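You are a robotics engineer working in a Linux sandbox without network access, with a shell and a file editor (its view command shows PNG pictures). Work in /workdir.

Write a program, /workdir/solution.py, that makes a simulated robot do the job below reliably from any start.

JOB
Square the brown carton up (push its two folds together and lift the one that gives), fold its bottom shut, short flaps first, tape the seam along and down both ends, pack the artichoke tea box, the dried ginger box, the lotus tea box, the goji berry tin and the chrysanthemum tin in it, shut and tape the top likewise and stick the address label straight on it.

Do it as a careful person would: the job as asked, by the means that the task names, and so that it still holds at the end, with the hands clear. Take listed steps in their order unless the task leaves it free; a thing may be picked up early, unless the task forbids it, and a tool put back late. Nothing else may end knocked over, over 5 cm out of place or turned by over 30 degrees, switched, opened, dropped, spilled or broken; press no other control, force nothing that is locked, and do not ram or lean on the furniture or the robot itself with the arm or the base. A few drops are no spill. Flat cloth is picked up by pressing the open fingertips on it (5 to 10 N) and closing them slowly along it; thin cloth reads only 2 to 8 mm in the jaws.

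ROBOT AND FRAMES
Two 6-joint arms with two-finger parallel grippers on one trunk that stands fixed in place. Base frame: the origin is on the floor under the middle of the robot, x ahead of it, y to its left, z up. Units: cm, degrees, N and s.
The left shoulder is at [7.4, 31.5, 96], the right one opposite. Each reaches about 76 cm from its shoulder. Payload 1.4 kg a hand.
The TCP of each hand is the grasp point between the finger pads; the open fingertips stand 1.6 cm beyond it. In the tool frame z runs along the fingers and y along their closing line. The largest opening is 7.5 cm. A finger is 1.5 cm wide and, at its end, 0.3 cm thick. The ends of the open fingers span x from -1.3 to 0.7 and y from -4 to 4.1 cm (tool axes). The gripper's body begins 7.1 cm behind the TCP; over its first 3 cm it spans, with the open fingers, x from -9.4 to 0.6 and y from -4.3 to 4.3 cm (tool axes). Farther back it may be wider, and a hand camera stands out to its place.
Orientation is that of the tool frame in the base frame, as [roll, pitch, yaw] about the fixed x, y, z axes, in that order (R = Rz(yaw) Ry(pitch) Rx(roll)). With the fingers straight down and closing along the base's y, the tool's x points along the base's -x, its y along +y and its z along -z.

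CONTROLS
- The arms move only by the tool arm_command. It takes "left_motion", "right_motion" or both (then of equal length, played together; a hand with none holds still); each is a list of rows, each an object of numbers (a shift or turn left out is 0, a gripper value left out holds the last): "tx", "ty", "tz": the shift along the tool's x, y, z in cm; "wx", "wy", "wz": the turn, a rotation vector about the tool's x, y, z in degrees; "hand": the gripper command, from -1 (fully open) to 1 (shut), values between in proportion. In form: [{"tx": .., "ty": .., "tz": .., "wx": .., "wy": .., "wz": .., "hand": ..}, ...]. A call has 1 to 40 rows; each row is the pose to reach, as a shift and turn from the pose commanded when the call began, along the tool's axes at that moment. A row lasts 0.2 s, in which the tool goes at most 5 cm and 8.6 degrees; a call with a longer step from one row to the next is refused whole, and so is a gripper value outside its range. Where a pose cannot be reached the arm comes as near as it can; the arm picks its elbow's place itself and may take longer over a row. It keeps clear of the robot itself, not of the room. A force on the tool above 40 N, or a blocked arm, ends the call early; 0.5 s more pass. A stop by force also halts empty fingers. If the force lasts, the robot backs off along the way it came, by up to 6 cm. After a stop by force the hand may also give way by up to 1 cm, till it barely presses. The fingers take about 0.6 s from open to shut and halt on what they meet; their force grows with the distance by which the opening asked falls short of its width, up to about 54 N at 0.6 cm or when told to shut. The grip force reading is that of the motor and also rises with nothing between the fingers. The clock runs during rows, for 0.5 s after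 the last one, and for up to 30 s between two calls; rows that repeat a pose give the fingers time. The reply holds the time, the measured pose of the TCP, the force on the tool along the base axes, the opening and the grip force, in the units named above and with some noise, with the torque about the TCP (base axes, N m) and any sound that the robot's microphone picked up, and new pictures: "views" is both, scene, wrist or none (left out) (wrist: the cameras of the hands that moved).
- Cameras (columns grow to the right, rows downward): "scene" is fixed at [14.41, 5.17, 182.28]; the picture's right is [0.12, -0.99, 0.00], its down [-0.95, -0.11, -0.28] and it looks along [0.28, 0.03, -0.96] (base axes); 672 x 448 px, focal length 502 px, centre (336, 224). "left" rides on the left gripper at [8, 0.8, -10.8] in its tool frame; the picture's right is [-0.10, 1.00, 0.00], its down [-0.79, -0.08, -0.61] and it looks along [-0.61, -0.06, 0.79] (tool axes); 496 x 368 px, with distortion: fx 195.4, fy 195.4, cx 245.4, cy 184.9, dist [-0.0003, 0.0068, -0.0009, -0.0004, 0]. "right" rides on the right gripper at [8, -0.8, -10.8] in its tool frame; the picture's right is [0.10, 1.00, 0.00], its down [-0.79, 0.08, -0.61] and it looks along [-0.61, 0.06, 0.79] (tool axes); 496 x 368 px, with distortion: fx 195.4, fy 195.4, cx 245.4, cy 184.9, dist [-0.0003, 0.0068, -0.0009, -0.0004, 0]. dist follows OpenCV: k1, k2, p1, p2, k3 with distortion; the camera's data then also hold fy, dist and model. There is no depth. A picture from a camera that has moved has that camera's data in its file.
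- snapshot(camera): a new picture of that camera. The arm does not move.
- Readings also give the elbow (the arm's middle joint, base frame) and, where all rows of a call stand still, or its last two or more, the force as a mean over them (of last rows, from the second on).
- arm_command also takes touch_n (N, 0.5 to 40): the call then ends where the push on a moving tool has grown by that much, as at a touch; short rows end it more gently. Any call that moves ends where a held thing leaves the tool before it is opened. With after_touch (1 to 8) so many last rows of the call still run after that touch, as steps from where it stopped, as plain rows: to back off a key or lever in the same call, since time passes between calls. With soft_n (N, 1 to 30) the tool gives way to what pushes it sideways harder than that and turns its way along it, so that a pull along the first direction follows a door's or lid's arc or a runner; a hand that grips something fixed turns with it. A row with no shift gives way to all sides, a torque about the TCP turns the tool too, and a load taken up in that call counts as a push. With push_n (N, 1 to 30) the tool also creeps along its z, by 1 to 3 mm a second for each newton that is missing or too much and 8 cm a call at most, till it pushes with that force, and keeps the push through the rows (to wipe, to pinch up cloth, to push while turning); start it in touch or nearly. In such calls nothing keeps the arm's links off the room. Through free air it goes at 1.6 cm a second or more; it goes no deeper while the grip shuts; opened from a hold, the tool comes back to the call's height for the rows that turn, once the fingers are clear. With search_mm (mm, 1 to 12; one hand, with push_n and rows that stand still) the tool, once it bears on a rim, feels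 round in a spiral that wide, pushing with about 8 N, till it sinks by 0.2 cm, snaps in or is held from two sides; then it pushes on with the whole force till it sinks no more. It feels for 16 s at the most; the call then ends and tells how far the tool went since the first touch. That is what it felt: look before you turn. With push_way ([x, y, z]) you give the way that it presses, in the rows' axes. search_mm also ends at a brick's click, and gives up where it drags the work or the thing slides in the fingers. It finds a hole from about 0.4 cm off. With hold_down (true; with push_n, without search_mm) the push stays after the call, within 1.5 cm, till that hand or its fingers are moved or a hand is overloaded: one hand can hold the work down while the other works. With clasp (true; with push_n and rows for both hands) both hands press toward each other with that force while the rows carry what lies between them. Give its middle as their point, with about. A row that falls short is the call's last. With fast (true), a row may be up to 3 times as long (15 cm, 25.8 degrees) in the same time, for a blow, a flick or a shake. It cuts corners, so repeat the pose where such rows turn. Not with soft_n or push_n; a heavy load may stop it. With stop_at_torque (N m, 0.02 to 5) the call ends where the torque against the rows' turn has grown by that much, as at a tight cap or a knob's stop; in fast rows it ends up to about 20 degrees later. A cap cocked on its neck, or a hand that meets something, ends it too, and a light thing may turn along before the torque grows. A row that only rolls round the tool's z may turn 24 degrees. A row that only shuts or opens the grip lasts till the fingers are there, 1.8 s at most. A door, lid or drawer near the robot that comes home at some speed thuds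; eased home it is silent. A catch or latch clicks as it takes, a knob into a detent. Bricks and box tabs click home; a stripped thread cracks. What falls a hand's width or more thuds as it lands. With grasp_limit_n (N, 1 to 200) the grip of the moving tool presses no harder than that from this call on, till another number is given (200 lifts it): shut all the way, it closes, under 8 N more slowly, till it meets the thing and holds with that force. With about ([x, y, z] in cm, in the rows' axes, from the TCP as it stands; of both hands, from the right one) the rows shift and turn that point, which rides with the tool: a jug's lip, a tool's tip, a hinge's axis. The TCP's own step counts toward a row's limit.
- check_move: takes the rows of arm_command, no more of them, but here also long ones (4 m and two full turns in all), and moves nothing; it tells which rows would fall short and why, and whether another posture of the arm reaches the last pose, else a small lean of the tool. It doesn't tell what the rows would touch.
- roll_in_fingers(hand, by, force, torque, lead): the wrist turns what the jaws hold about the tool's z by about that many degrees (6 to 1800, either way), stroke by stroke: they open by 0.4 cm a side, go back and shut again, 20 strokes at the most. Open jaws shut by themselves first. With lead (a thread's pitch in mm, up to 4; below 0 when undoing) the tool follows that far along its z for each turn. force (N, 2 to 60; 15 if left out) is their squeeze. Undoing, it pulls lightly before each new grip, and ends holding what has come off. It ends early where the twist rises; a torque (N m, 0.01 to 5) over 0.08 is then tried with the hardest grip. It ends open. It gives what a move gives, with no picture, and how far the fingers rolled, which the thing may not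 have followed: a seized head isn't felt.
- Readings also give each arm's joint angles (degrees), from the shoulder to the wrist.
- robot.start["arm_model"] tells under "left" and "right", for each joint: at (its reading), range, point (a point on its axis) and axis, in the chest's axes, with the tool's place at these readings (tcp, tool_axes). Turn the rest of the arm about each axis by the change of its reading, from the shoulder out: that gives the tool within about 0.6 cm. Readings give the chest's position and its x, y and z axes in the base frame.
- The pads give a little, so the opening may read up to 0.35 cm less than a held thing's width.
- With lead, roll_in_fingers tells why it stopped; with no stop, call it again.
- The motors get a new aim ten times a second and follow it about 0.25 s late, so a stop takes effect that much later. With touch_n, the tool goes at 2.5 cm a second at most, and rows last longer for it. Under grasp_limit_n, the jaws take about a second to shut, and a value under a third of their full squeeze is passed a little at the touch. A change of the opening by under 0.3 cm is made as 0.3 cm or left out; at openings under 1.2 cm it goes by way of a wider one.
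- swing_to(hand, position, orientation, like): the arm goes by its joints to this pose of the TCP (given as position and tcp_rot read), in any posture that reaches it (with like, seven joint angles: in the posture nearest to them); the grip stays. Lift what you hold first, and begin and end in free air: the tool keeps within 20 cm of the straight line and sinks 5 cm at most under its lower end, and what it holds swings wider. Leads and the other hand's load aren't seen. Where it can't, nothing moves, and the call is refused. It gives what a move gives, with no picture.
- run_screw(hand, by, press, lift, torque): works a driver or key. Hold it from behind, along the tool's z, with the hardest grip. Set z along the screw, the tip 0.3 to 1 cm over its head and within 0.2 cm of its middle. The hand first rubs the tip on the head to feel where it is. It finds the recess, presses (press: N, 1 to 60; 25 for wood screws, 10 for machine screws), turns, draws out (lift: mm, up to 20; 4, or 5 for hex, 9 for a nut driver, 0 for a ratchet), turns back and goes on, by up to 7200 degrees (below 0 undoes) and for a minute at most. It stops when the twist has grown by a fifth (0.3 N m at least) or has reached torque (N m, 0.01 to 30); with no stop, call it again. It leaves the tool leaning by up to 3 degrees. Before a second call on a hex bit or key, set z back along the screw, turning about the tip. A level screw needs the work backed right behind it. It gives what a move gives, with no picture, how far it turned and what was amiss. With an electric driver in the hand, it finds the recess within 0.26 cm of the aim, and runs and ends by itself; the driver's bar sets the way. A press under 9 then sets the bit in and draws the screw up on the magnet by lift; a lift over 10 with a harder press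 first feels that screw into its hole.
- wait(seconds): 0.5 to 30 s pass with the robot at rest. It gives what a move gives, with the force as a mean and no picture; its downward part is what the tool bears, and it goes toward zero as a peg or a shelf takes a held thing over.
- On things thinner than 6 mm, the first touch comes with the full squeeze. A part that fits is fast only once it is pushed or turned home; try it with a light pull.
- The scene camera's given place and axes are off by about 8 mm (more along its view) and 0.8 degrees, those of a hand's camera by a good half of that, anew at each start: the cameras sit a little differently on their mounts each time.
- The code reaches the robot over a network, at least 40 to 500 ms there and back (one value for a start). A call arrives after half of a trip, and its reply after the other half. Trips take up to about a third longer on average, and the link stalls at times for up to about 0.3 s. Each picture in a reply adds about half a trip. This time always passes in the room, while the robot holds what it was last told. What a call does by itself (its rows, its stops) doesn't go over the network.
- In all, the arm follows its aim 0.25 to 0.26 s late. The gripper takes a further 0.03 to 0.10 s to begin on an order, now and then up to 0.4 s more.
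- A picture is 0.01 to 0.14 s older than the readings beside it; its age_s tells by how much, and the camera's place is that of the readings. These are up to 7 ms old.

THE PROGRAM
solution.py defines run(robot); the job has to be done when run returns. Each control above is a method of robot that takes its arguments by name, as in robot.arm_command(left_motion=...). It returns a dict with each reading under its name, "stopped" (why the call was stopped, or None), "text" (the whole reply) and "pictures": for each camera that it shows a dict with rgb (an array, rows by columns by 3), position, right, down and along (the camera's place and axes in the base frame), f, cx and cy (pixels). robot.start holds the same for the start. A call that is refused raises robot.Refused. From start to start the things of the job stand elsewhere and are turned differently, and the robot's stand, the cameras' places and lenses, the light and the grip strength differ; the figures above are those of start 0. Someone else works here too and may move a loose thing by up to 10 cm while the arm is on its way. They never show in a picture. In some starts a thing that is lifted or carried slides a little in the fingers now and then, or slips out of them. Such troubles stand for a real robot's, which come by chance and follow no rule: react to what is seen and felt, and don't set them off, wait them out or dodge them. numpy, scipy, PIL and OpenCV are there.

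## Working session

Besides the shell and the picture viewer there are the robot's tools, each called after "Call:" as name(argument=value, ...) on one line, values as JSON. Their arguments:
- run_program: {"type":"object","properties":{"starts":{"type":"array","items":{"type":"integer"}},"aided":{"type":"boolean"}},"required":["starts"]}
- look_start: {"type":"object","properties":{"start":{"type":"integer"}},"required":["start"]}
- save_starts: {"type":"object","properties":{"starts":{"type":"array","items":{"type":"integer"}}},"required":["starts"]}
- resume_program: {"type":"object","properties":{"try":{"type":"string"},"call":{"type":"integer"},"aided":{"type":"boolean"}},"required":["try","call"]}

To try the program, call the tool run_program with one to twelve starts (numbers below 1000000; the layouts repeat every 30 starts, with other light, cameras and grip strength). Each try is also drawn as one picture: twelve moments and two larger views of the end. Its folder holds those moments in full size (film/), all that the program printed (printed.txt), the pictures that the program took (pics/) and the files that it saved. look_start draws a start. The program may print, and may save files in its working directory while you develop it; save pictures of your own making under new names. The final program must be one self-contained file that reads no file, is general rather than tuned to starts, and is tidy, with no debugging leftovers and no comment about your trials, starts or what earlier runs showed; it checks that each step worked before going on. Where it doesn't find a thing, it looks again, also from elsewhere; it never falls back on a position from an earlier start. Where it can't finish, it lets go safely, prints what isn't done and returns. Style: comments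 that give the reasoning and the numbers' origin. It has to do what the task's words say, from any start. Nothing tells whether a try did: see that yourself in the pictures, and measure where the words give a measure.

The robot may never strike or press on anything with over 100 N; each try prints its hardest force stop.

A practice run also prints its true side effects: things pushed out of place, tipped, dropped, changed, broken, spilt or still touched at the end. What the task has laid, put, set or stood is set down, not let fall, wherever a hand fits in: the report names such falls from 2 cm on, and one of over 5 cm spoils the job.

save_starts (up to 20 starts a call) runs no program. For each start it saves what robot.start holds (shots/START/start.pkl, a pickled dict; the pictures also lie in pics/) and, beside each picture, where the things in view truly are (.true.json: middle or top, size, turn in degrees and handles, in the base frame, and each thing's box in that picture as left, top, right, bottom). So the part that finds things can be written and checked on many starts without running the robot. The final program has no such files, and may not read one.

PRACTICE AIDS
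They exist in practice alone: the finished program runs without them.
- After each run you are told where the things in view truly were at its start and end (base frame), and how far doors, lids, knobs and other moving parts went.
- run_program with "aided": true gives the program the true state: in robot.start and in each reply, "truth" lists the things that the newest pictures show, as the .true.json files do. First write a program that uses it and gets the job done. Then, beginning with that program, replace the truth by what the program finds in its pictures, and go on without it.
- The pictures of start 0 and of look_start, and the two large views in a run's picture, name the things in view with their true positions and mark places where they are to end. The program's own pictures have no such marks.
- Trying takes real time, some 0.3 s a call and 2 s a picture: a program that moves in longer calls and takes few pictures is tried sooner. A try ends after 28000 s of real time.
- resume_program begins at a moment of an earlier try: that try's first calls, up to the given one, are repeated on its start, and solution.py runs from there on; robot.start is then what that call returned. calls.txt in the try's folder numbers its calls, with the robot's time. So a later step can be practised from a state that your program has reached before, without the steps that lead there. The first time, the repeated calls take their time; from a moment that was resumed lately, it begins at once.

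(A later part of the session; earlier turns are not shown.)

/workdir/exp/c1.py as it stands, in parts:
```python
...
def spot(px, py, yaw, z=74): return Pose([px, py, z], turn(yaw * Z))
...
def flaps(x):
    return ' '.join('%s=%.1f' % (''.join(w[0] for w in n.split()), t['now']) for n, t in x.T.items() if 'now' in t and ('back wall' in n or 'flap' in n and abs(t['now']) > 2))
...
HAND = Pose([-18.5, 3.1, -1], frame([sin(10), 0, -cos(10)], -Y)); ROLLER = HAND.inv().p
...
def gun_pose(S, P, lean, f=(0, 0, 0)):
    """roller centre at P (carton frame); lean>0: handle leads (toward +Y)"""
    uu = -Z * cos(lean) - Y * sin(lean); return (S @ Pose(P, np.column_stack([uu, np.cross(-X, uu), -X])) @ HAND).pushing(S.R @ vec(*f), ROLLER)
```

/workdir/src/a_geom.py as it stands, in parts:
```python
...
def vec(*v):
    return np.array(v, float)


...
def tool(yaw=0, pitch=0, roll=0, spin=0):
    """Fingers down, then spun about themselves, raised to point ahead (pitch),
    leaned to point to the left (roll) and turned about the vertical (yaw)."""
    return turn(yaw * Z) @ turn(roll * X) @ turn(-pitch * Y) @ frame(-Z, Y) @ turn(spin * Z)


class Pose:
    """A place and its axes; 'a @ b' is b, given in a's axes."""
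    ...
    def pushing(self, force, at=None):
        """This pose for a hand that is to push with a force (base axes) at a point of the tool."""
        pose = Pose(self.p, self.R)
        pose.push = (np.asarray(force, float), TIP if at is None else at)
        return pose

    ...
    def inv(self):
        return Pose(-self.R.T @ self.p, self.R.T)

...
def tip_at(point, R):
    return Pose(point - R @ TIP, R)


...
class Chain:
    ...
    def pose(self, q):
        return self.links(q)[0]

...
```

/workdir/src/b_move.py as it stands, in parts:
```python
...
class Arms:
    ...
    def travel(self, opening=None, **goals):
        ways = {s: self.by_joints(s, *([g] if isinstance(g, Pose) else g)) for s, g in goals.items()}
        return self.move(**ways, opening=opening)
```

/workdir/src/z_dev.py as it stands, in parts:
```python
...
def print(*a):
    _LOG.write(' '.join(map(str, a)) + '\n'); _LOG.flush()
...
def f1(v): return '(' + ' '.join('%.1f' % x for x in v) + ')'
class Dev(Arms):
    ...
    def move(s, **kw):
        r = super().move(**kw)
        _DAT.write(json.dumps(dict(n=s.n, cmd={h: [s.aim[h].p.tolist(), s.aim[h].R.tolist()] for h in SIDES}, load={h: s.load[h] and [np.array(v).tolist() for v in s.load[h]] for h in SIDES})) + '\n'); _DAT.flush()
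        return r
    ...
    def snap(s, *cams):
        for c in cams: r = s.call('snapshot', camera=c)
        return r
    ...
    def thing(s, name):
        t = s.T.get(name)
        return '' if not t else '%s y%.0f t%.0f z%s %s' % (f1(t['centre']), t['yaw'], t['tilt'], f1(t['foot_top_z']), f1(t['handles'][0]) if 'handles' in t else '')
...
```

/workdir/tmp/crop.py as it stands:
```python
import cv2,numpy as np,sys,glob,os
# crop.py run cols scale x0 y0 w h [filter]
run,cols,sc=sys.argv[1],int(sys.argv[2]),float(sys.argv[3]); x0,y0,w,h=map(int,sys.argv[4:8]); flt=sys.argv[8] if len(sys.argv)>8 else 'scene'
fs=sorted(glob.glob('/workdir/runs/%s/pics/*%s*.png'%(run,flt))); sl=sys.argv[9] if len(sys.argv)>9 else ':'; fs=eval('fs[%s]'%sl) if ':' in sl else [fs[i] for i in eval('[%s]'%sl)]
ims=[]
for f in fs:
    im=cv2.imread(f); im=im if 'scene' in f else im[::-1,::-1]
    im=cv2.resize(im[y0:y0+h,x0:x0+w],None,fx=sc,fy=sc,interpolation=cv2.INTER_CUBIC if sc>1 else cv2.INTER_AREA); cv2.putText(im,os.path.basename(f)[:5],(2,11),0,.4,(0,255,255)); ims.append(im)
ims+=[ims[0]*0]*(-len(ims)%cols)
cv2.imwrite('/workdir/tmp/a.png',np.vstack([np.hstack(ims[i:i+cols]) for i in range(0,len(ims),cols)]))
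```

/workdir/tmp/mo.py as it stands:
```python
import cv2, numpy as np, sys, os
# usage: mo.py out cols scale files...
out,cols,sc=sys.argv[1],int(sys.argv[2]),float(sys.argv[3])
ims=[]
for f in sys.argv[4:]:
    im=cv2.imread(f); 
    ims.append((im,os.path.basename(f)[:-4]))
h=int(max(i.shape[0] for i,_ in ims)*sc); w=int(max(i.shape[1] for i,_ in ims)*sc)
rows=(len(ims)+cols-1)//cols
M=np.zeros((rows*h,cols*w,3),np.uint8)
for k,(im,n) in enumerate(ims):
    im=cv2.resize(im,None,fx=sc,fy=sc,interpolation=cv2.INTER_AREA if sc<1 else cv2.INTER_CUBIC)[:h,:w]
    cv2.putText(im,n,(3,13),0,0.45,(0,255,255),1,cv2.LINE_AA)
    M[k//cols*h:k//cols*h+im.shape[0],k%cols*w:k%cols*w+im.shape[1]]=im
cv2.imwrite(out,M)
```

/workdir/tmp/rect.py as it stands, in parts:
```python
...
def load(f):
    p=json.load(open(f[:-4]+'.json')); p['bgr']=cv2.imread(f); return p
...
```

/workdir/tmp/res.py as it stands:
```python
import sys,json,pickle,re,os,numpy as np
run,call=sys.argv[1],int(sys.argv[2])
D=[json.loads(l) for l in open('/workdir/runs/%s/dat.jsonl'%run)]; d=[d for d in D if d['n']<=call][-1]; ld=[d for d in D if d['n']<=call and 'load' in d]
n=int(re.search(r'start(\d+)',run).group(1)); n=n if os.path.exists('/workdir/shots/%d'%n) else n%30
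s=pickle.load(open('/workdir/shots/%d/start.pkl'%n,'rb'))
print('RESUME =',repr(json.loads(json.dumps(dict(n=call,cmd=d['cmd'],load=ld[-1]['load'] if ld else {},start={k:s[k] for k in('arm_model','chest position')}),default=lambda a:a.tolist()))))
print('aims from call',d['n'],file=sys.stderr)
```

```bash
cd /workdir; ls runs/022_start179/pics | head -5; ls runs/020_start179/pics | head -5; python3 - <<'E'
import cv2,glob
f=sorted(glob.glob('/workdir/runs/020_start179/pics/*right.png'))[0]
im=cv2.imread(f)[::-1,::-1]
cv2.imwrite('/workdir/tmp/a.png',cv2.resize(im,None,fx=2.6,fy=2.6,interpolation=cv2.INTER_CUBIC))
E
cat shots/29/pics/000_scene.true.json | python3 -c "
import json,sys
for t in json.load(sys.stdin)['things']: print({k:v for k,v in t.items() if k!='box'})"
```

```text
138_right.json
138_right.png
140_scene.json
140_scene.png
148_scene.json
000_left.json
000_left.png
000_right.json
000_right.png
000_scene.json
{'name': 'brown carton', 'centre': [46.8, 1.0, 74.2], 'size': [22.0, 10.1, 0.4], 'yaw': -90.0, 'tilt': 0, 'foot_top_z': [74.0, 74.3]}
{'name': 'artichoke tea box', 'centre': [65.0, 31.5, 76.8], 'size': [7.8, 4.6, 4.0], 'yaw': -90.0, 'tilt': 0, 'foot_top_z': [74.8, 78.8]}
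{'name': 'brown carton inside', 'top': [42.3, 1.0, 81.8], 'size': [20.8, 13.8], 'yaw': -90.0}
{'name': 'dried ginger box', 'centre': [57.6, 31.5, 76.8], 'size': [7.8, 4.6, 4.0], 'yaw': -90.0, 'tilt': 0, 'foot_top_z': [74.8, 78.8]}
{'name': 'lotus tea box', 'centre': [50.2, 31.5, 76.8], 'size': [7.8, 4.6, 4.0], 'yaw': -90.0, 'tilt': 0, 'foot_top_z': [74.8, 78.8]}
{'name': 'goji berry tin', 'centre': [62.8, 20.7, 76.8], 'size': [5.3, 5.3, 4.0], 'yaw': -90.0, 'tilt': 0, 'foot_top_z': [74.8, 78.8]}
{'name': 'chrysanthemum tin', 'centre': [52.8, 20.7, 76.8], 'size': [5.3, 5.3, 4.0], 'yaw': -90.0, 'tilt': 0, 'foot_top_z': [74.8, 78.8]}
{'name': 'address label', 'centre': [57.7, -31.5, 81.5], 'size': [7.6, 11.4, 0.0], 'yaw': -90.0, 'tilt': 0, 'foot_top_z': [81.4, 81.6]}
{'name': 'brown carton right bottom flap', 'centre': [38.3, -17.5, 74.4], 'handles': [[35.3, -15.1, 74.4]], 'moves': 'turns', 'axis': [0.0, 1.0, -0.03], 'pivot': [42.1, -17.5, 74.4], 'now': -0.0, 'shut_open': [90.0, 0.0]}
{'name': 'brown carton back bottom flap', 'centre': [37.9, -14.0, 75.1], 'handles': [[34.9, -17.6, 75.1]], 'moves': 'turns', 'axis': [0.0, -1.0, 0.0], 'pivot': [41.7, -14.0, 75.1], 'now': 0.0, 'shut_open': [90.0, 0.0]}
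{'name': 'label feeder', 'centre': [60.3, -31.5, 77.7], 'size': [12.0, 11.8, 7.5], 'yaw': -90.0, 'tilt': 0, 'foot_top_z': [74.0, 81.5]}
{'name': 'red tape gun', 'centre': [39.3, 29.0, 76.9], 'size': [30.7, 12.5, 5.8], 'yaw': -90.0, 'tilt': 0, 'foot_top_z': [74.0, 79.8], 'handles': [[37.6, 38.4, 76.9]]}
{'name': 'brown carton back wall', 'centre': [46.8, -14.0, 75.1], 'moves': 'turns', 'axis': [-1.0, 0.0, 0.0], 'pivot': [46.8, -25.0, 74.9], 'now': 178.0, 'shut_open': [90.0, 0.0]}
{'name': 'water cooler cool paddle', 'centre': [64.3, 59.5, 80.1], 'handles': [[64.1, 59.5, 78.7]], 'moves': 'turns', 'axis': [0.0, -1.0, 0.0], 'pivot': [64.6, 59.5, 83.6], 'now': -0.0, 'shut_open': [0.0, 22.0]}
{'name': 'water cooler cold paddle', 'centre': [64.3, 70.5, 80.1], 'handles': [[64.1, 70.5, 78.7]], 'moves': 'turns', 'axis': [0.0, -1.0, 0.0], 'pivot': [64.6, 70.5, 83.6], 'now': -0.0, 'shut_open': [0.0, 22.0]}
{'name': 'brown carton back top flap', 'centre': [55.7, -14.0, 75.1], 'handles': [[58.7, -14.0, 75.1]], 'moves': 'turns', 'axis': [0.0, 1.0, 0.0], 'pivot': [51.9, -14.0, 75.1], 'now': 0.0, 'shut_open': [90.0, 0.0]}
```

View /workdir/tmp/a.png

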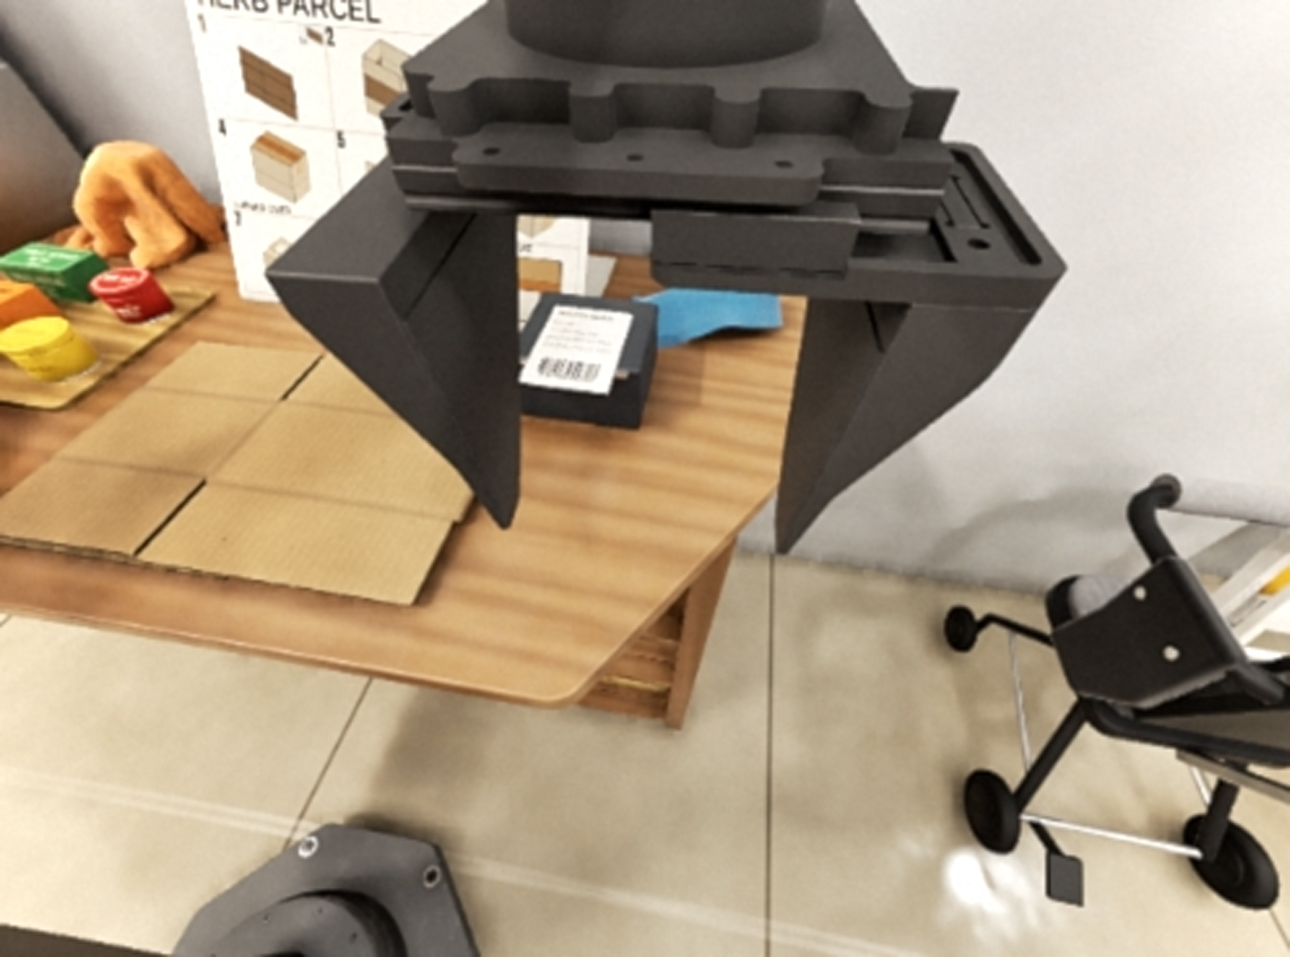

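```bash
cd /workdir; ls runs/020_start179/pics | head -8; python3 - <<'E'
import cv2,glob
f=sorted(glob.glob('/workdir/runs/020_start179/pics/*right.png'))[1]
print(f)
im=cv2.imread(f)
cv2.imwrite('/workdir/tmp/a.png',cv2.resize(im,None,fx=2.6,fy=2.6,interpolation=cv2.INTER_CUBIC))
E
```

```text
000_left.json
000_left.png
000_right.json
000_right.png
000_scene.json
000_scene.png
002_right.json
002_right.png
/workdir/runs/020_start179/pics/002_right.png
```

View /workdir/tmp/a.png

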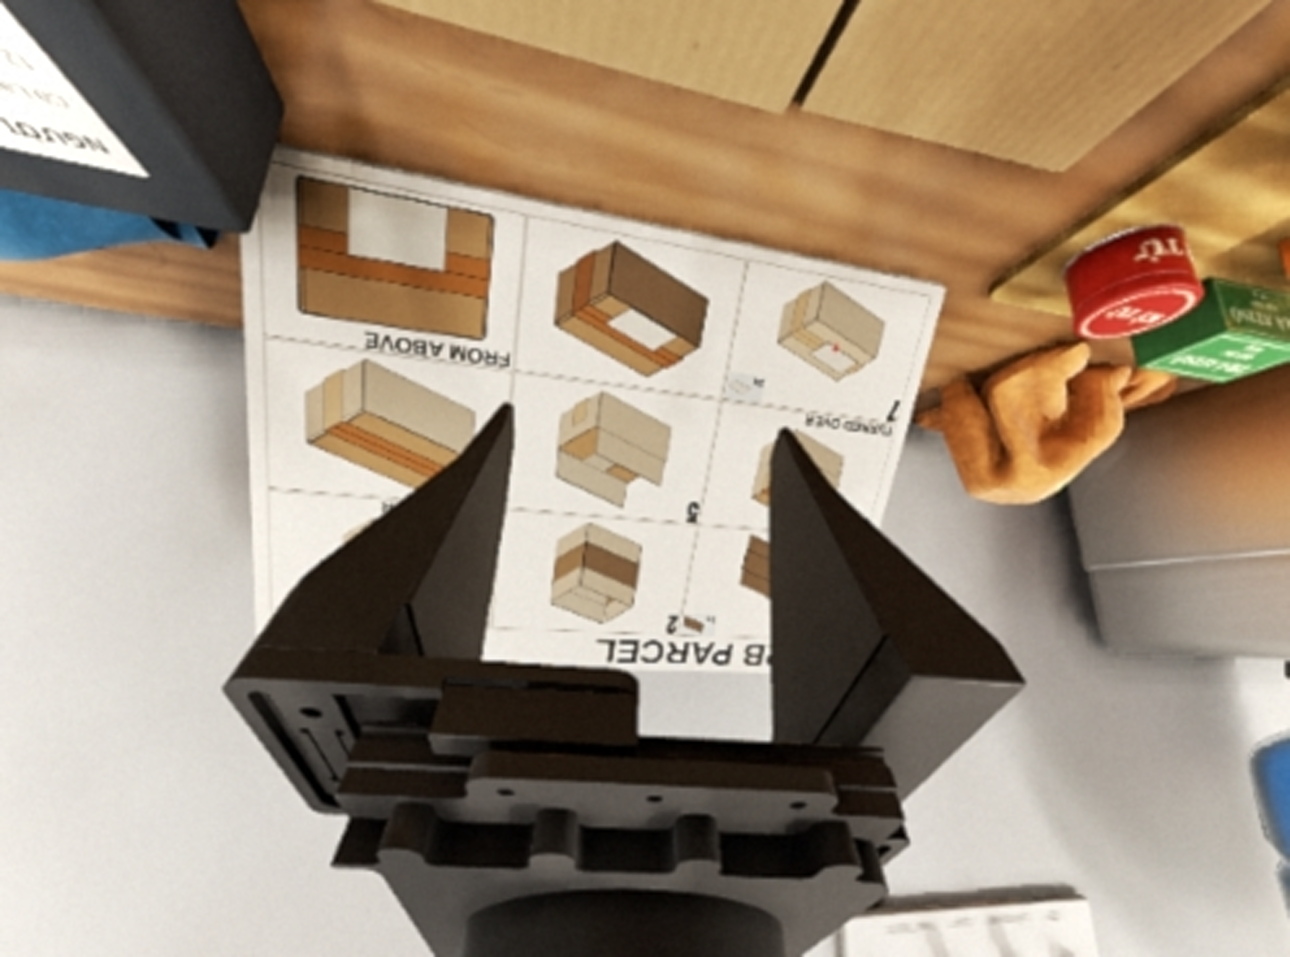

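```bash
cd /workdir; ls runs/023_start179/film; cat runs/023_start179/calls.txt | tail -40 | cut -c1-120; python3 tmp/crop.py 023_start179 3 2 200 100 260 200 scene 0:9
```

```text
00_173s.png
01_184s.png
02_199s.png
03_203s.png
04_207s.png
05_215s.png
06_220s.png
07_231s.png
08_234s.png
09_238s.png
10_248s.png
11_248s.png
114 179.3 s arm_command
115 181.8 s arm_command
116 183.9 s arm_command
117 185.6 s arm_command
118 186.9 s arm_command
119 187.1 s snapshot
120 188.9 s arm_command
121 189.8 s arm_command
122 191.2 s arm_command
123 193.7 s arm_command
124 198.6 s arm_command
125 198.8 s snapshot
126 203.0 s arm_command
127 203.2 s snapshot
128 206.6 s arm_command
129 206.8 s snapshot
130 209.4 s arm_command
131 209.6 s snapshot
132 214.7 s arm_command
133 214.9 s snapshot
134 218.5 s arm_command
135 219.6 s arm_command
136 219.8 s snapshot
137 222.5 s arm_command
138 222.7 s snapshot
139 228.1 s arm_command
140 230.6 s arm_command
141 230.8 s snapshot
142 231.1 s snapshot
143 233.7 s arm_command
144 233.9 s snapshot
145 234.2 s snapshot
146 237.8 s arm_command
147 238.0 s snapshot
148 243.4 s arm_command
149 243.6 s snapshot
150 246.2 s arm_command
151 247.5 s arm_command
152 247.7 s snapshot
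153 248.0 s snapshot
```

View /workdir/runs/023_start179/film.png

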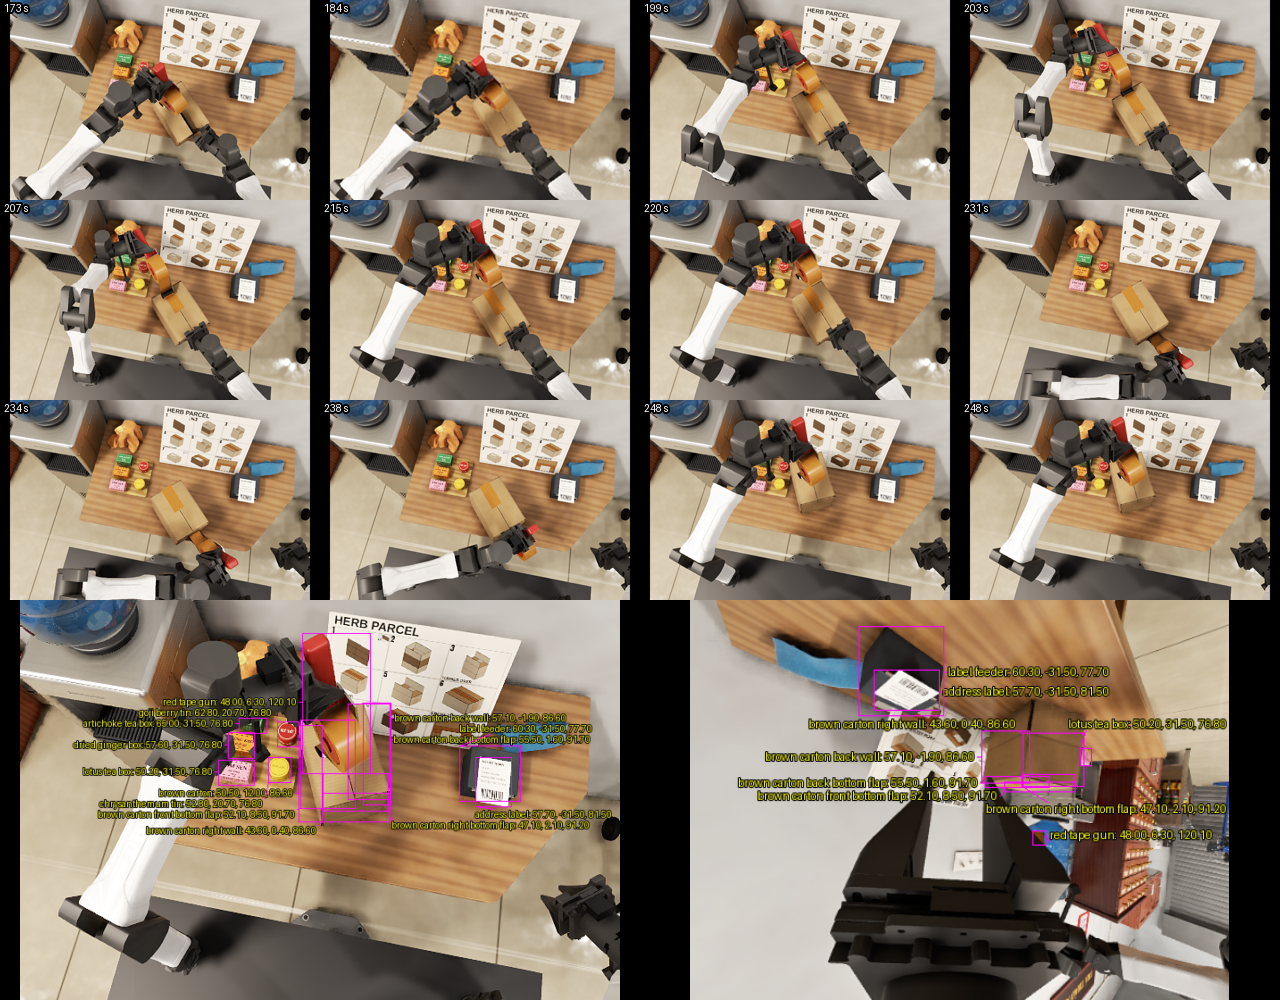

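```bash
cd /workdir
cat > exp/e15.py <<'E'
def main(robot):
    x = Dev(robot); S = spot(39.4, -1.3, -48) + 17.6 * Z
    G = lambda y, z, lean, f=(0, 0, 0): gun_pose(S, vec(0, y, z + 1.6), lean, f)
    def show(t, *c):
        x.snap('scene', *c); g = x.T['red tape gun']
        x.show(t, ['left'], f1(S.inv() @ (x.pose('left') @ ROLLER)) + ' ' + flaps(x)[9:27] + ' ' + x.thing('brown carton')[:26] + ' G' + f1(S.inv() @ vec(*g['centre'])) + f1(S.inv() @ (x.pose('left') @ HAND.inv() @ vec(-14.1, 4.9, 0))))
    x.move(left=G(1, 2, 10), speed=10); x.move(left=G(1, .3, 10), speed=4); x.move(left=G(1, .5, 10, (0, 0, -5)), speed=4, rest=2)
    x.move(left=G(6, .5, 10, (0, 1, -5)), speed=4); show('tack')
    for z in (3, 6, 9, 12):
        x.move(left=G(7, z, 10), speed=6); show('up%d' % z)
    x.move(right=x.pose('right') + 2 * Z, speed=4); x.move(right=x.goal['right'] + 4 * Z); show('let go', 'right')
    B = lambda z, f=0: (S @ tip_at(vec(5.8, 0, .35 + z), tool(120, 40))).pushing(-f * Z)
    x.move(right=[B(6), B(1)], opening=dict(right=0)); x.move(right=B(-.3), speed=5); x.move(right=B(0, 11), speed=5); x.show('brace', ['right'])
    x.move(left=[G(-15, 10, -10), G(-16, -6.5, -25)], speed=12); show('before')
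    x.move(left=G(-12.6, -6.5, -25, (0, 4, 0)), speed=3, rest=2); show('wall')
    x.move(left=G(-12.6, -4, -25, (0, 4, 1)), speed=3); show('up1')
    x.move(left=G(-12.6, -1.5, -20, (0, 4, 1)), speed=3); show('up2')
    x.move(left=G(-12.4, 1, -15, (0, 3, 1)), speed=3); show('up3')
    x.move(left=G(-10, .5, 0, (0, 2, -4)), speed=3); show('top')
    x.move(left=G(9.5, .5, 20, (0, 2, -5)), speed=4); show('seam')
    x.move(left=G(14, 0, 40, (0, 2, -2)), speed=3); show('past')
    x.move(left=G(14, -3.5, 55, (0, 0, -1)), speed=3); show('below')
    x.move(left=G(12.6, -7, 65, (0, -3, -2)), speed=3); show('down')
    x.move(left=G(16, -7, 65), speed=3); show('off')
    x.move(left=G(19, -7, 65), speed=3); show('off2')
    x.move(left=G(18, 3, 45), speed=8); show('away'); x.move(left=G(15, 12, 10), speed=8); show('away2')
    x.move(right=B(6)); x.travel(left=Pose([28, 38, 112], x.goal['left'].R), opening=dict(right=7.5), right=Pose([28, -30, 100], tool(45, 50)))
    x.snap('scene', 'right'); x.travel(right=Pose([54, 12, 102], tool(45, 25))); x.snap('right')
E
python3 tmp/res.py 022_start179 120 > tmp/r.py; ./mk.sh src/a_geom.py src/b_move.py src/z_dev.py tmp/r.py exp/c1.py exp/e15.py; python3 tmp/fake.py 179
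```

```text
== 179 t=77 calls 54
>> 121  CLEAR right plate=0.0 <125 tack |l (4>
>> 141  CLEAR arms=-3.9 <142 before |l >
>> 170  left hand out of reach row 16 3.4 q[ -57.   27.   26.   88.   16. -115.] CLEAR left joint=-1.0 <>
>> 173  right hand out of reach row 15 3.8 q[39. 90. 18. 88. 87. -5.] CLEAR left joint=-1.0 right table=-5.0 right plate=1.7 right joint=-1.0 <>aims from call 120
```

```bash
cd /workdir; sed -i 's/x.move(left=\[G(-15, 10, -10), G(-16, -6.5, -25)\], speed=12)/x.move(left=[G(0, 12, 0) + S.R @ X * -9, G(-15, 8, -10) + S.R @ X * -6, G(-16, -6.5, -25)], speed=12)/; s/x.travel(left=Pose(\[28, 38, 112\], x.goal\[.left.\].R)/x.travel(left=Pose([30, 32, 112], turn(20 * Z) @ x.goal["left"].R)/; s/Pose(\[54, 12, 102\], tool(45, 25))/Pose([50, 3, 102], tool(45, 35))/' exp/e15.py;  ./mk.sh src/a_geom.py src/b_move.py src/z_dev.py tmp/r.py exp/c1.py exp/e15.py; python3 tmp/fake.py 179 wall seam
```

```text
== 179 t=72 calls 54
>> 121  CLEAR right plate=0.0 <125 tack |l (4>
>> 141  CLEAR arms=0.6 <142 before |l >
```

Call:
resume_program(try="022_start179", call=120, aided=true)

```text
start 179: the program ran to its end; ended at 273 s after 54 calls; force stops 0; side effects: hp gun is still touched; picture: runs/024_start179/film.png
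truly, at the start (base frame, cm): brown carton middle [46.8, 1.0, 74.2], turned -90.0 degrees; artichoke tea box middle [65.0, 31.5, 76.8], turned -90.0 degrees; brown carton inside top [42.3, 1.0, 81.8], turned -90.0 degrees; dried ginger box middle [57.6, 31.5, 76.8], turned -90.0 degrees; lotus tea box middle [50.2, 31.5, 76.8], turned -90.0 degrees; goji berry tin middle [62.8, 20.7, 76.8], turned -90.0 degrees; chrysanthemum tin middle [52.8, 20.7, 76.8], turned -90.0 degrees; address label middle [57.7, -31.5, 81.5], turned -90.0 degrees; brown carton right bottom flap middle [38.3, -17.5, 74.4], turned to -0.0 degrees (shut 90.0, open 0.0); red tape gun middle [39.3, 29.0, 76.9], turned -90.0 degrees; brown carton back bottom flap middle [37.9, -14.0, 75.1], turned to 0.0 degrees (shut 90.0, open 0.0); label feeder middle [60.3, -31.5, 77.7], turned -90.0 degrees; brown carton back wall middle [46.8, -14.0, 75.1], turned to 178.0 degrees (shut 90.0, open 0.0)
truly, at the end (base frame, cm): brown carton middle [53.4, 2.4, 86.6], turned 143.0 degrees; artichoke tea box middle [65.0, 31.5, 76.8], turned -90.0 degrees; dried ginger box middle [57.6, 31.5, 76.8], turned -90.0 degrees; lotus tea box middle [50.2, 31.5, 76.8], turned -90.0 degrees; goji berry tin middle [62.8, 20.7, 76.8], turned -90.0 degrees; chrysanthemum tin middle [52.8, 20.7, 76.8], turned -90.0 degrees; address label middle [57.7, -31.5, 81.5], turned -90.0 degrees; red tape gun middle [26.4, 31.9, 112.3], turned -80.0 degrees; brown carton front bottom flap middle [51.1, -0.7, 91.7], turned to 90.3 degrees (shut 90.0, open 0.0); brown carton right bottom flap middle [43.1, 0.6, 91.2], turned to 91.7 degrees (shut 90.0, open 0.0); brown carton back bottom flap middle [46.7, -7.1, 91.7], turned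 to 90.1 degrees (shut 90.0, open 0.0); brown carton left bottom flap middle [54.8, -8.3, 91.1], turned to 92.7 degrees (shut 90.0, open 0.0); brown carton right wall middle [40.0, 2.8, 86.6], turned to 90.9 degrees (shut 90.0, open 0.0); brown carton back wall middle [44.4, -10.1, 86.6], turned to 89.1 degrees (shut 90.0, open 0.0); brown carton left wall middle [57.9, -10.6, 86.6], turned to 90.9 degrees (shut 90.0, open 0.0); brown carton right top flap middle [40.0, 2.8, 78.2], turned to 0.1 degrees (shut 90.0, open 0.0)
truly, parts that move: brown carton right bottom flap turns from 90 (shut) to 0 (open) degrees: -0 at the start, -0 to 91.8 on the way, 91.7 at the end; brown carton back bottom flap turns from 90 (shut) to 0 (open) degrees: 0 at the start, 0 to 90.2 on the way, 90.1 at the end; brown carton back wall turns from 90 (shut) to 0 (open) degrees: 178 at the start, 88.9 to 178 on the way, 89.1 at the end; brown carton right wall turns from 90 (shut) to 0 (open) degrees: 91.1 at the start, 90.9 to 91.1 on the way, 90.9 at the end; brown carton front bottom flap turns from 90 (shut) to 0 (open) degrees: 90.4 at the start, 90.3 to 90.4 on the way, 90.3 at the end; brown carton front top flap turns from 90 (shut) to 0 (open) degrees: 0.6 at the start, 0.6 to 0.6 on the way, 0.6 at the end; brown carton right top flap turns from 90 (shut) to 0 (open) degrees: 0.1 at the start, 0.1 to 0.1 on the way, 0.1 at the end; brown carton left bottom flap turns from 90 (shut) to 0 (open) degrees: 92.8 at the start, 92.7 to 92.8 on the way, 92.7 at the end
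```

```bash
cd /workdir; cat runs/024_start179/log.txt; python3 tmp/crop.py 024_start179 5 1.3 200 80 240 240 scene
```

```text
   >> 123  heard: rip
   >> 124  heard: rip, rip
125 tack |l (45.9 1.2 112.5) e0.5 F[0 -1 0] w2.17 (0.1 6.7 2.4) fbf=90.4 bbf=90.1  (34.4 4.5 86.6) y-138 t90  G(-0.1 3.7 16.3)(-0.0 4.0 17.1)
127 up3 |l (46.4 1.6 115.7) e1.0 F[2 0 -1] w2.17 (0.5 7.5 5.5) fbf=90.4 bbf=90.1  (33.7 4.2 87.0) y-138 t89  G(-0.0 4.5 19.3)(0.1 4.7 20.2)
129 up6 |l (46.3 1.6 118.8) e1.0 F[-2 0 -7] w2.17 (0.6 7.5 8.6) fbf=90.4 bbf=90.1  (33.7 4.2 87.0) y-138 t89  G(-0.1 4.4 22.4)(0.0 4.7 23.3)
131 up9 |l (46.4 1.6 121.8) e1.0 F[-1 1 -6] w2.17 (0.6 7.5 11.6) fbf=90.4 bbf=90.1  (33.7 4.2 87.0) y-138 t89  G(-0.1 4.5 25.4)(0.1 4.7 26.3)
   >> 132  heard: snap
133 up12 |l (46.4 1.7 124.7) e1.0 F[-2 0 -7] w2.17 (0.5 7.5 14.6) fbf=90.4 bbf=90.1  (33.7 4.2 87.0) y-138 t89  G(-0.2 4.5 28.4)(-0.0 4.8 29.2)
137 let go |l (46.3 1.7 124.7) e1.0 F[0 1 -5] w2.17 (0.5 7.5 14.6) fbf=90.4 bbf=90.1  (34.4 4.5 86.6) y-138 t90  G(-0.1 4.5 28.4)(0.0 4.8 29.2)
140 brace |r (43.2 -5.6 91.8) e0.2 F[2 2 9] 
   >> 141  the right forearm leant on something, up to 12 N
142 before |l (21.7 -21.0 102.6) e0.7 F[-1 -2 -3] w2.20 (0.3 -16.3 -4.5) fbf=90.4 bbf=90.1  (34.6 4.3 86.6) y-138 t90  G(0.8 -26.2 5.0)(0.3 -26.4 6.4)
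144 wall |l (24.2 -18.5 102.2) e0.4 F[-3 -6 -3] w2.17 (-0.0 -12.2 -4.4) fbf=90.4 bbf=90.1  (34.6 4.3 86.6) y-138 t90  G(0.3 -22.8 4.8)(0.1 -22.7 6.1)
146 up1 |l (24.2 -18.5 104.7) e0.4 F[-2 -2 -5] w2.17 (0.1 -12.2 -2.0) fbf=90.4 bbf=90.1  (34.6 4.3 86.6) y-138 t90  G(0.3 -22.8 7.2)(0.1 -22.7 8.6)
   >> 147  left hand out of reach, approached as far as the arm can: row 7 (row 7: the arm would meet the other arm; short by 0.5 cm and 1.0 degrees) heard: rip
148 up2 |l (25.1 -17.8 107.9) e0.0 F[-3 -4 -5] w2.17 (0.2 -12.1 0.5) fbf=90.4 bbf=90.1  (34.6 4.3 86.6) y-138 t90  G(0.4 -21.9 10.5)(0.2 -21.8 11.8)
   >> 149  left hand out of reach, approached as far as the arm can: row 1 (row 1: the arm would meet the other arm; short by 0.5 cm and 0.0 degrees)
150 up3 |l (25.1 -17.8 107.9) e0.0 F[-3 -4 -5] w2.17 (0.2 -12.1 0.5) fbf=90.4 bbf=90.1  (34.6 4.3 86.6) y-138 t90  G(0.4 -21.9 10.5)(0.2 -21.8 11.8)
   >> 151  heard: rip
152 top |l (31.1 -10.4 108.5) e3.6 F[-6 1 -8] w2.17 (-3.9 -8.0 -0.5) fbf=90.3 bbf=90.1  (40.1 7.0 86.6) y-158 t90  G(-2.0 -14.1 11.7)(-1.9 -13.8 13.0)
   >> 153  heard: snap
154 seam |l (50.1 10.6 109.6) e5.4 F[-4 1 -6] w2.20 (-7.6 13.6 0.5) fbf=90.3 bbf=90.1  (54.9 3.2 86.6) y146 t90 z G(-4.4 12.3 14.3)(-4.6 12.7 15.1)
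156 past |l (59.0 18.0 112.9) e6.6 F[3 0 -3] w2.17 (-3.6 21.3 3.8) fbf=90.3 bbf=90.1  (55.0 3.1 86.6) y145 t90 z G(-3.1 23.3 18.0)(-3.4 23.6 18.5)
158 below |l (61.0 20.2 107.1) e6.8 F[-4 0 -4] w2.17 (-3.8 19.2 0.8) fbf=90.3 bbf=90.1  (54.9 3.1 86.6) y145 t90 z G(-3.4 25.8 13.8)(-3.8 26.0 14.0)
160 down |l (60.6 20.0 100.4) e6.0 F[5 1 -4] w2.17 (-4.6 15.8 -3.1) fbf=90.3 bbf=90.1  (54.9 3.1 86.6) y145 t90 z G(-3.7 25.4 8.2)(-4.1 25.4 8.4)
162 off |l (63.9 23.7 102.0) e8.0 F[-5 -1 -5] w2.17 (-4.1 21.2 -2.1) fbf=90.3 bbf=90.1  (54.9 3.1 86.6) y145 t90 z G(-4.0 30.2 9.5)(-4.4 30.3 9.7)
164 off2 |l (66.1 26.0 102.5) e8.5 F[-5 -2 -5] w2.17 (-4.2 24.3 -1.6) fbf=90.3 bbf=90.1  (54.9 3.1 86.6) y145 t90 z G(-4.2 33.3 10.0)(-4.6 33.4 10.2)
166 away |l (61.8 20.4 115.6) e6.2 F[-8 -2 -9] w2.17 (-3.9 22.2 7.8) fbf=90.3 bbf=90.1  (54.9 3.1 86.6) y145 t90 z G(-3.3 26.9 21.6)(-3.5 27.0 21.9)
168 away2 |l (51.8 8.9 127.0) e3.9 F[7 -2 3] w2.17 (-2.7 18.0 17.1) fbf=90.3 bbf=90.1  (54.9 3.0 86.6) y145 t90 z G(-1.8 13.7 30.5)(-1.9 13.9 31.4)
```

View /workdir/tmp/a.png

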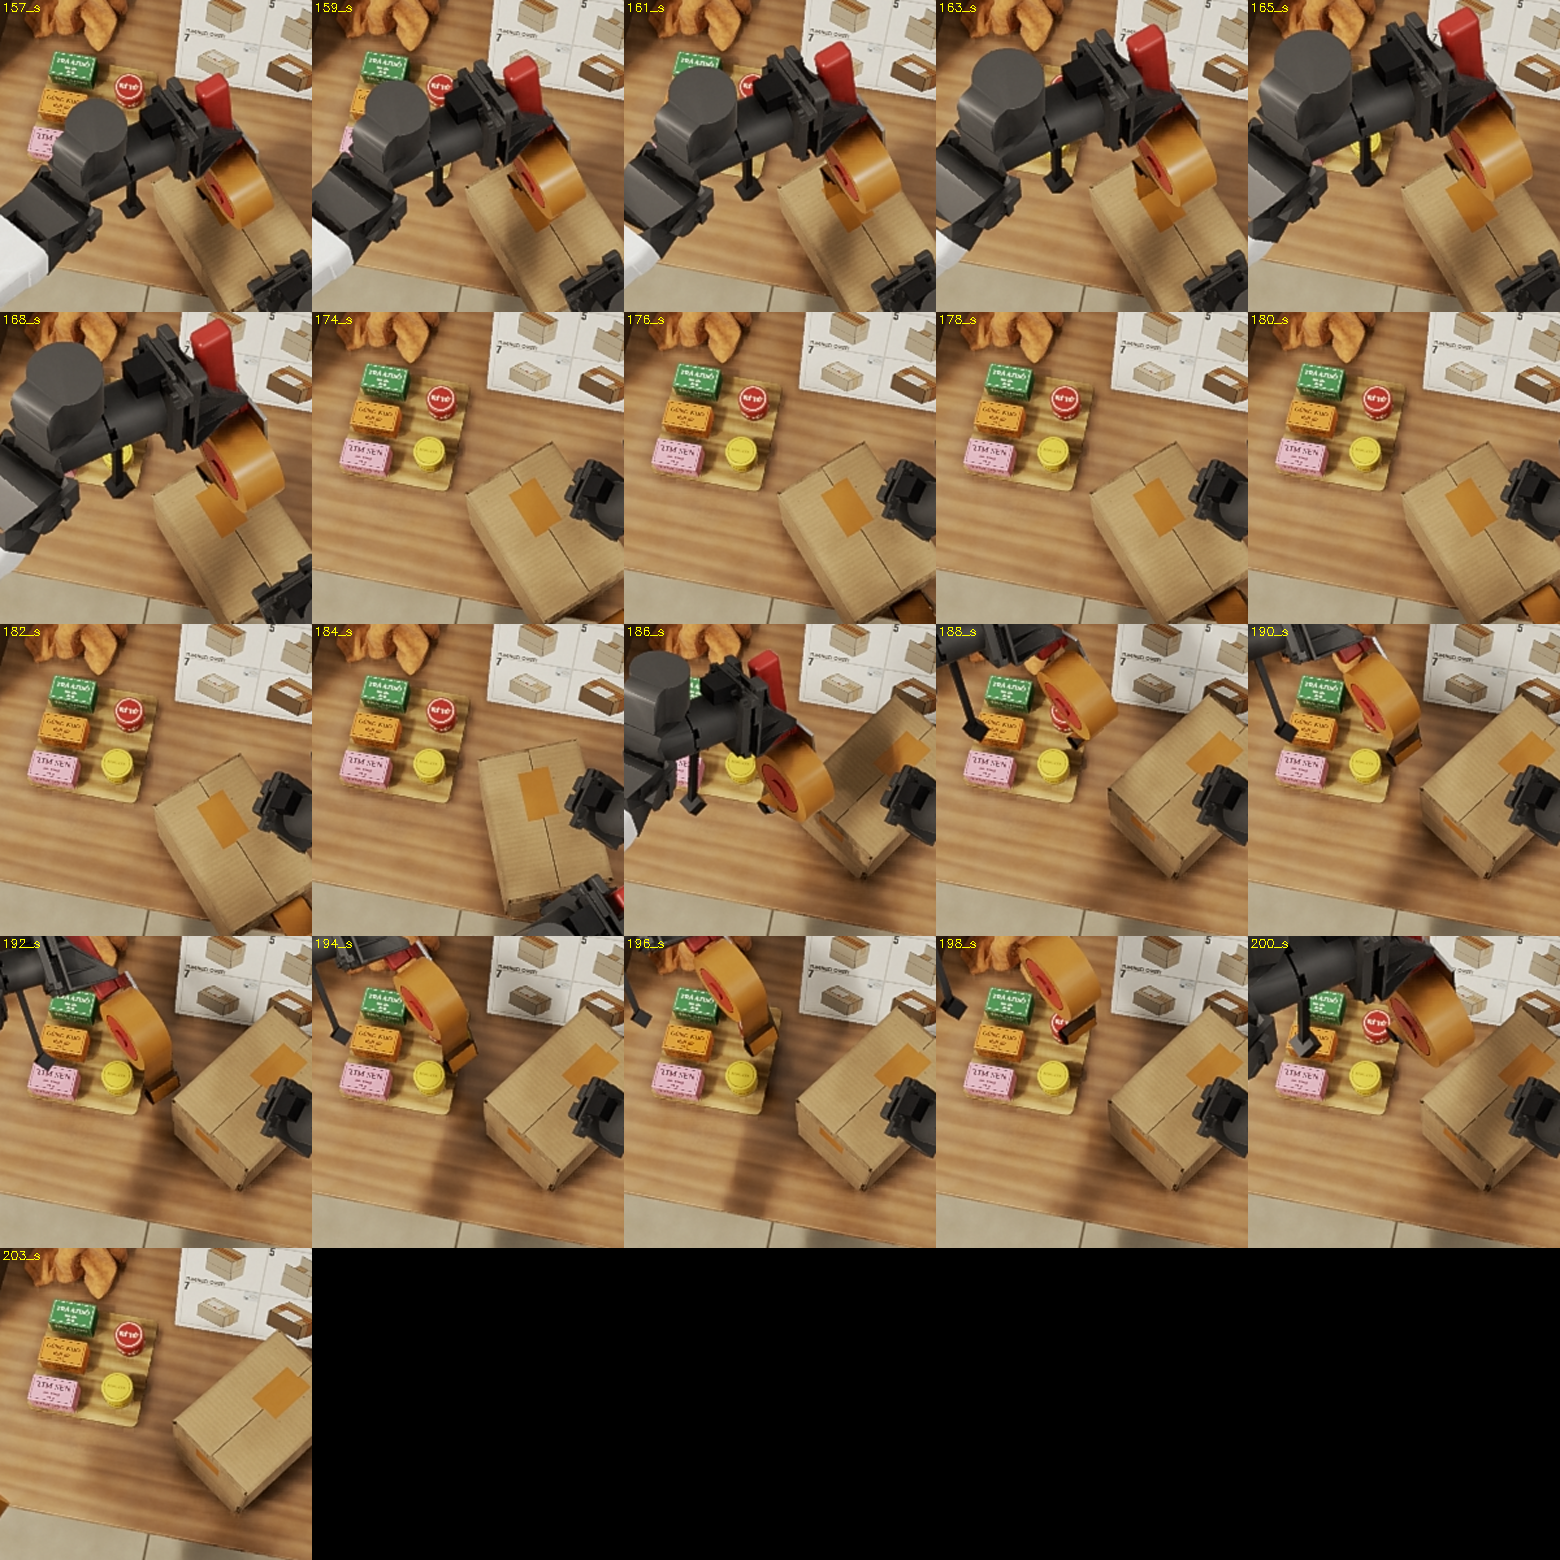

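```bash
cd /workdir
python3 - <<'E'
import json,pickle,numpy as np
for n in range(30):
    T={}
    for c in ('scene','left','right'):
        try:
            for t in json.load(open('shots/%d/pics/000_%s.true.json'%(n,c)))['things']: T[t['name']]=t
        except Exception as e: pass
    s=pickle.load(open('shots/%d/start.pkl'%n,'rb'))
    f=lambda k:'%5.1f %5.1f %4.0f'%(*T[k]['centre'][:2],T[k]['yaw']) if k in T else ' '*16
    w=T.get('water cooler cool paddle'); 
    print('%2d'%n,'%3.0f %3.0f'%(w['centre'][0]-64.3,w['centre'][1]-59.5) if w else '   ?   ','|C',f('brown carton'),'|G',f('red tape gun'),'|g',f('dried ginger box'),'|t',f('chrysanthemum tin')[:11],'|F',f('label feeder'),'|cam',np.round(s['pictures']['scene']['position']).astype(int).tolist(),int(s['pictures']['scene']['f']))
E
```

```text
 0    ?    |C  44.8   3.5  -79 |G  39.3  34.0  -90 |g  57.9  36.2  -91 |t  52.9  25.5 |F  58.3 -30.7  -77 |cam [14, 5, 182] 502
 1    ?    |C  36.8   4.4  -75 |G  34.3  34.0  -90 |g  52.7  35.7  -89 |t  48.2  24.8 |F  49.2 -31.3 -127 |cam [2, 10, 178] 593
 2    ?    |C  41.8   1.0  -90 |G                  |g  49.0  29.6   -5 |t  59.4  23.9 |F                  |cam [18, 24, 181] 615
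 3  -5   0 |C  41.8   1.0  -90 |G  34.3  29.0  -90 |g  52.6  31.5  -90 |t  47.8  20.7 |F  55.3 -31.5  -90 |cam [13, 9, 182] 555
 4    ?    |C  33.2   0.4  -82 |G                  |g  47.8  30.3  -88 |t  43.3  19.4 |F                  |cam [0, 41, 209] 606
 5    ?    |C  38.2   3.7  -80 |G                  |g  52.6  36.5  -90 |t  47.8  25.7 |F                  |cam [-4, 43, 209] 615
 6    ?    |C  35.6   7.3  -83 |G                  |g  47.6  41.5  -90 |t  42.8  30.7 |F                  |cam [10, 35, 178] 615
 7    ?    |C  31.1   0.5  -84 |G                  |g  47.6  31.5  -90 |t  42.8  20.7 |F                  |cam [-8, 25, 210] 615
 8    ?    |C  46.8   6.0  -90 |G  39.3  34.0  -90 |g  57.6  36.5  -90 |t  52.8  25.7 |F  58.5 -26.3  -74 |cam [-10, 71, 195] 615
 9    ?    |C  42.3  -0.9  -78 |G                  |g  57.6  31.5  -90 |t  52.8  20.7 |F                  |cam [22, 13, 183] 539
10    ?    |C  46.8   6.0  -90 |G  39.3  34.0  -90 |g  57.6  36.5  -90 |t  52.8  25.7 |F                  |cam [25, 19, 181] 553
11    ?    |C  44.3  10.1  -81 |G  39.3  39.0  -90 |g  57.6  41.5  -90 |t  52.8  30.7 |F                  |cam [21, 21, 181] 572
12    ?    |C  46.8   1.1  -90 |G  39.3  29.0  -90 |g  57.6  31.5  -90 |t  52.8  20.7 |F                  |cam [23, 37, 177] 522
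13    ?    |C  31.6   4.8  -83 |G                  |g  47.9  35.1  -91 |t  42.9  24.4 |F                  |cam [10, 21, 179] 557
14    ?    |C  41.4   4.6  -88 |G                  |g  57.6  36.5  -90 |t  52.8  25.7 |F                  |cam [10, 35, 213] 615
15  -5   0 |C  39.7   0.4  -84 |G  34.4  29.2  -90 |g  52.6  31.5  -90 |t  47.8  20.7 |F  50.3 -35.6  -66 |cam [12, 9, 184] 560
16    ?    |C  46.8  11.0  -90 |G  39.3  39.0  -90 |g  57.6  41.5  -90 |t  52.8  30.7 |F  60.3 -21.5  -90 |cam [13, -9, 182] 522
17  -5  -5 |C  41.7  -3.0  -88 |G  34.3  25.3  -90 |g  52.6  26.5  -90 |t  47.8  15.7 |F  47.9 -36.6  -85 |cam [10, 27, 179] 549
18   5   0 |C  48.4  -0.9  -85 |G  44.3  29.0  -90 |g  62.6  31.5  -90 |t  57.8  20.7 |F  58.9 -36.3 -116 |cam [24, 28, 185] 561
19    ?    |C  41.6  -0.1  -81 |G  38.8  30.2  -91 |g  57.7  30.4  -88 |t  53.3  19.4 |F  55.3 -34.5 -113 |cam [10, 11, 181] 583
20    ?    |C  40.3  -2.7  -88 |G                  |g  52.6  31.5  -90 |t  47.8  20.7 |F                  |cam [12, 11, 183] 615
21    ?    |C  36.4   4.1  -84 |G                  |g  47.6  36.5  -90 |t  42.8  25.7 |F                  |cam [3, 26, 174] 615
22    ?    |C  41.8  11.0  -90 |G  34.3  39.0  -90 |g  52.6  41.5  -90 |t  47.8  30.7 |F  55.3 -21.5  -90 |cam [11, 12, 181] 576
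23  -5   0 |C  41.0  -0.1  -75 |G  34.3  29.0  -90 |g  52.6  30.4  -90 |t  47.8  19.6 |F  53.9 -31.1  -85 |cam [2, 22, 179] 573
24   0   0 |C                  |G  39.3  29.0  -90 |g  57.5  40.9  -90 |t  52.7  30.1 |F  57.5 -32.2  -94 |cam [7, -4, 181] 579
25    ?    |C  45.6  -1.7  -71 |G                  |g  57.6  31.5  -90 |t  52.8  20.7 |F                  |cam [16, 37, 179] 578
26    ?    |C  46.8   1.0  -90 |G                  |g  57.6  31.5  -90 |t  52.8  20.7 |F                  |cam [6, 42, 210] 588
27    ?    |C  46.8   1.0  -90 |G                  |g  57.6  31.5  -90 |t  52.8  20.7 |F                  |cam [21, 40, 178] 551
28    ?    |C                  |G  39.3  29.0  -90 |g  57.6  31.5  -90 |t  52.8  20.7 |F                  |cam [12, -8, 212] 615
29   0   0 |C  46.8   1.0  -90 |G  39.3  29.0  -90 |g  57.6  31.5  -90 |t  52.8  20.7 |F  60.3 -31.5  -90 |cam [20, 2, 185] 532
```

```bash
cd /workdir; python3 tmp/mo.py tmp/a.png 4 0.6 $(for n in 1 2 4 6 7 8 13 16 17 18 24 28; do echo shots/$n/pics/000_scene.png; done)
```

```text
(no output)
```

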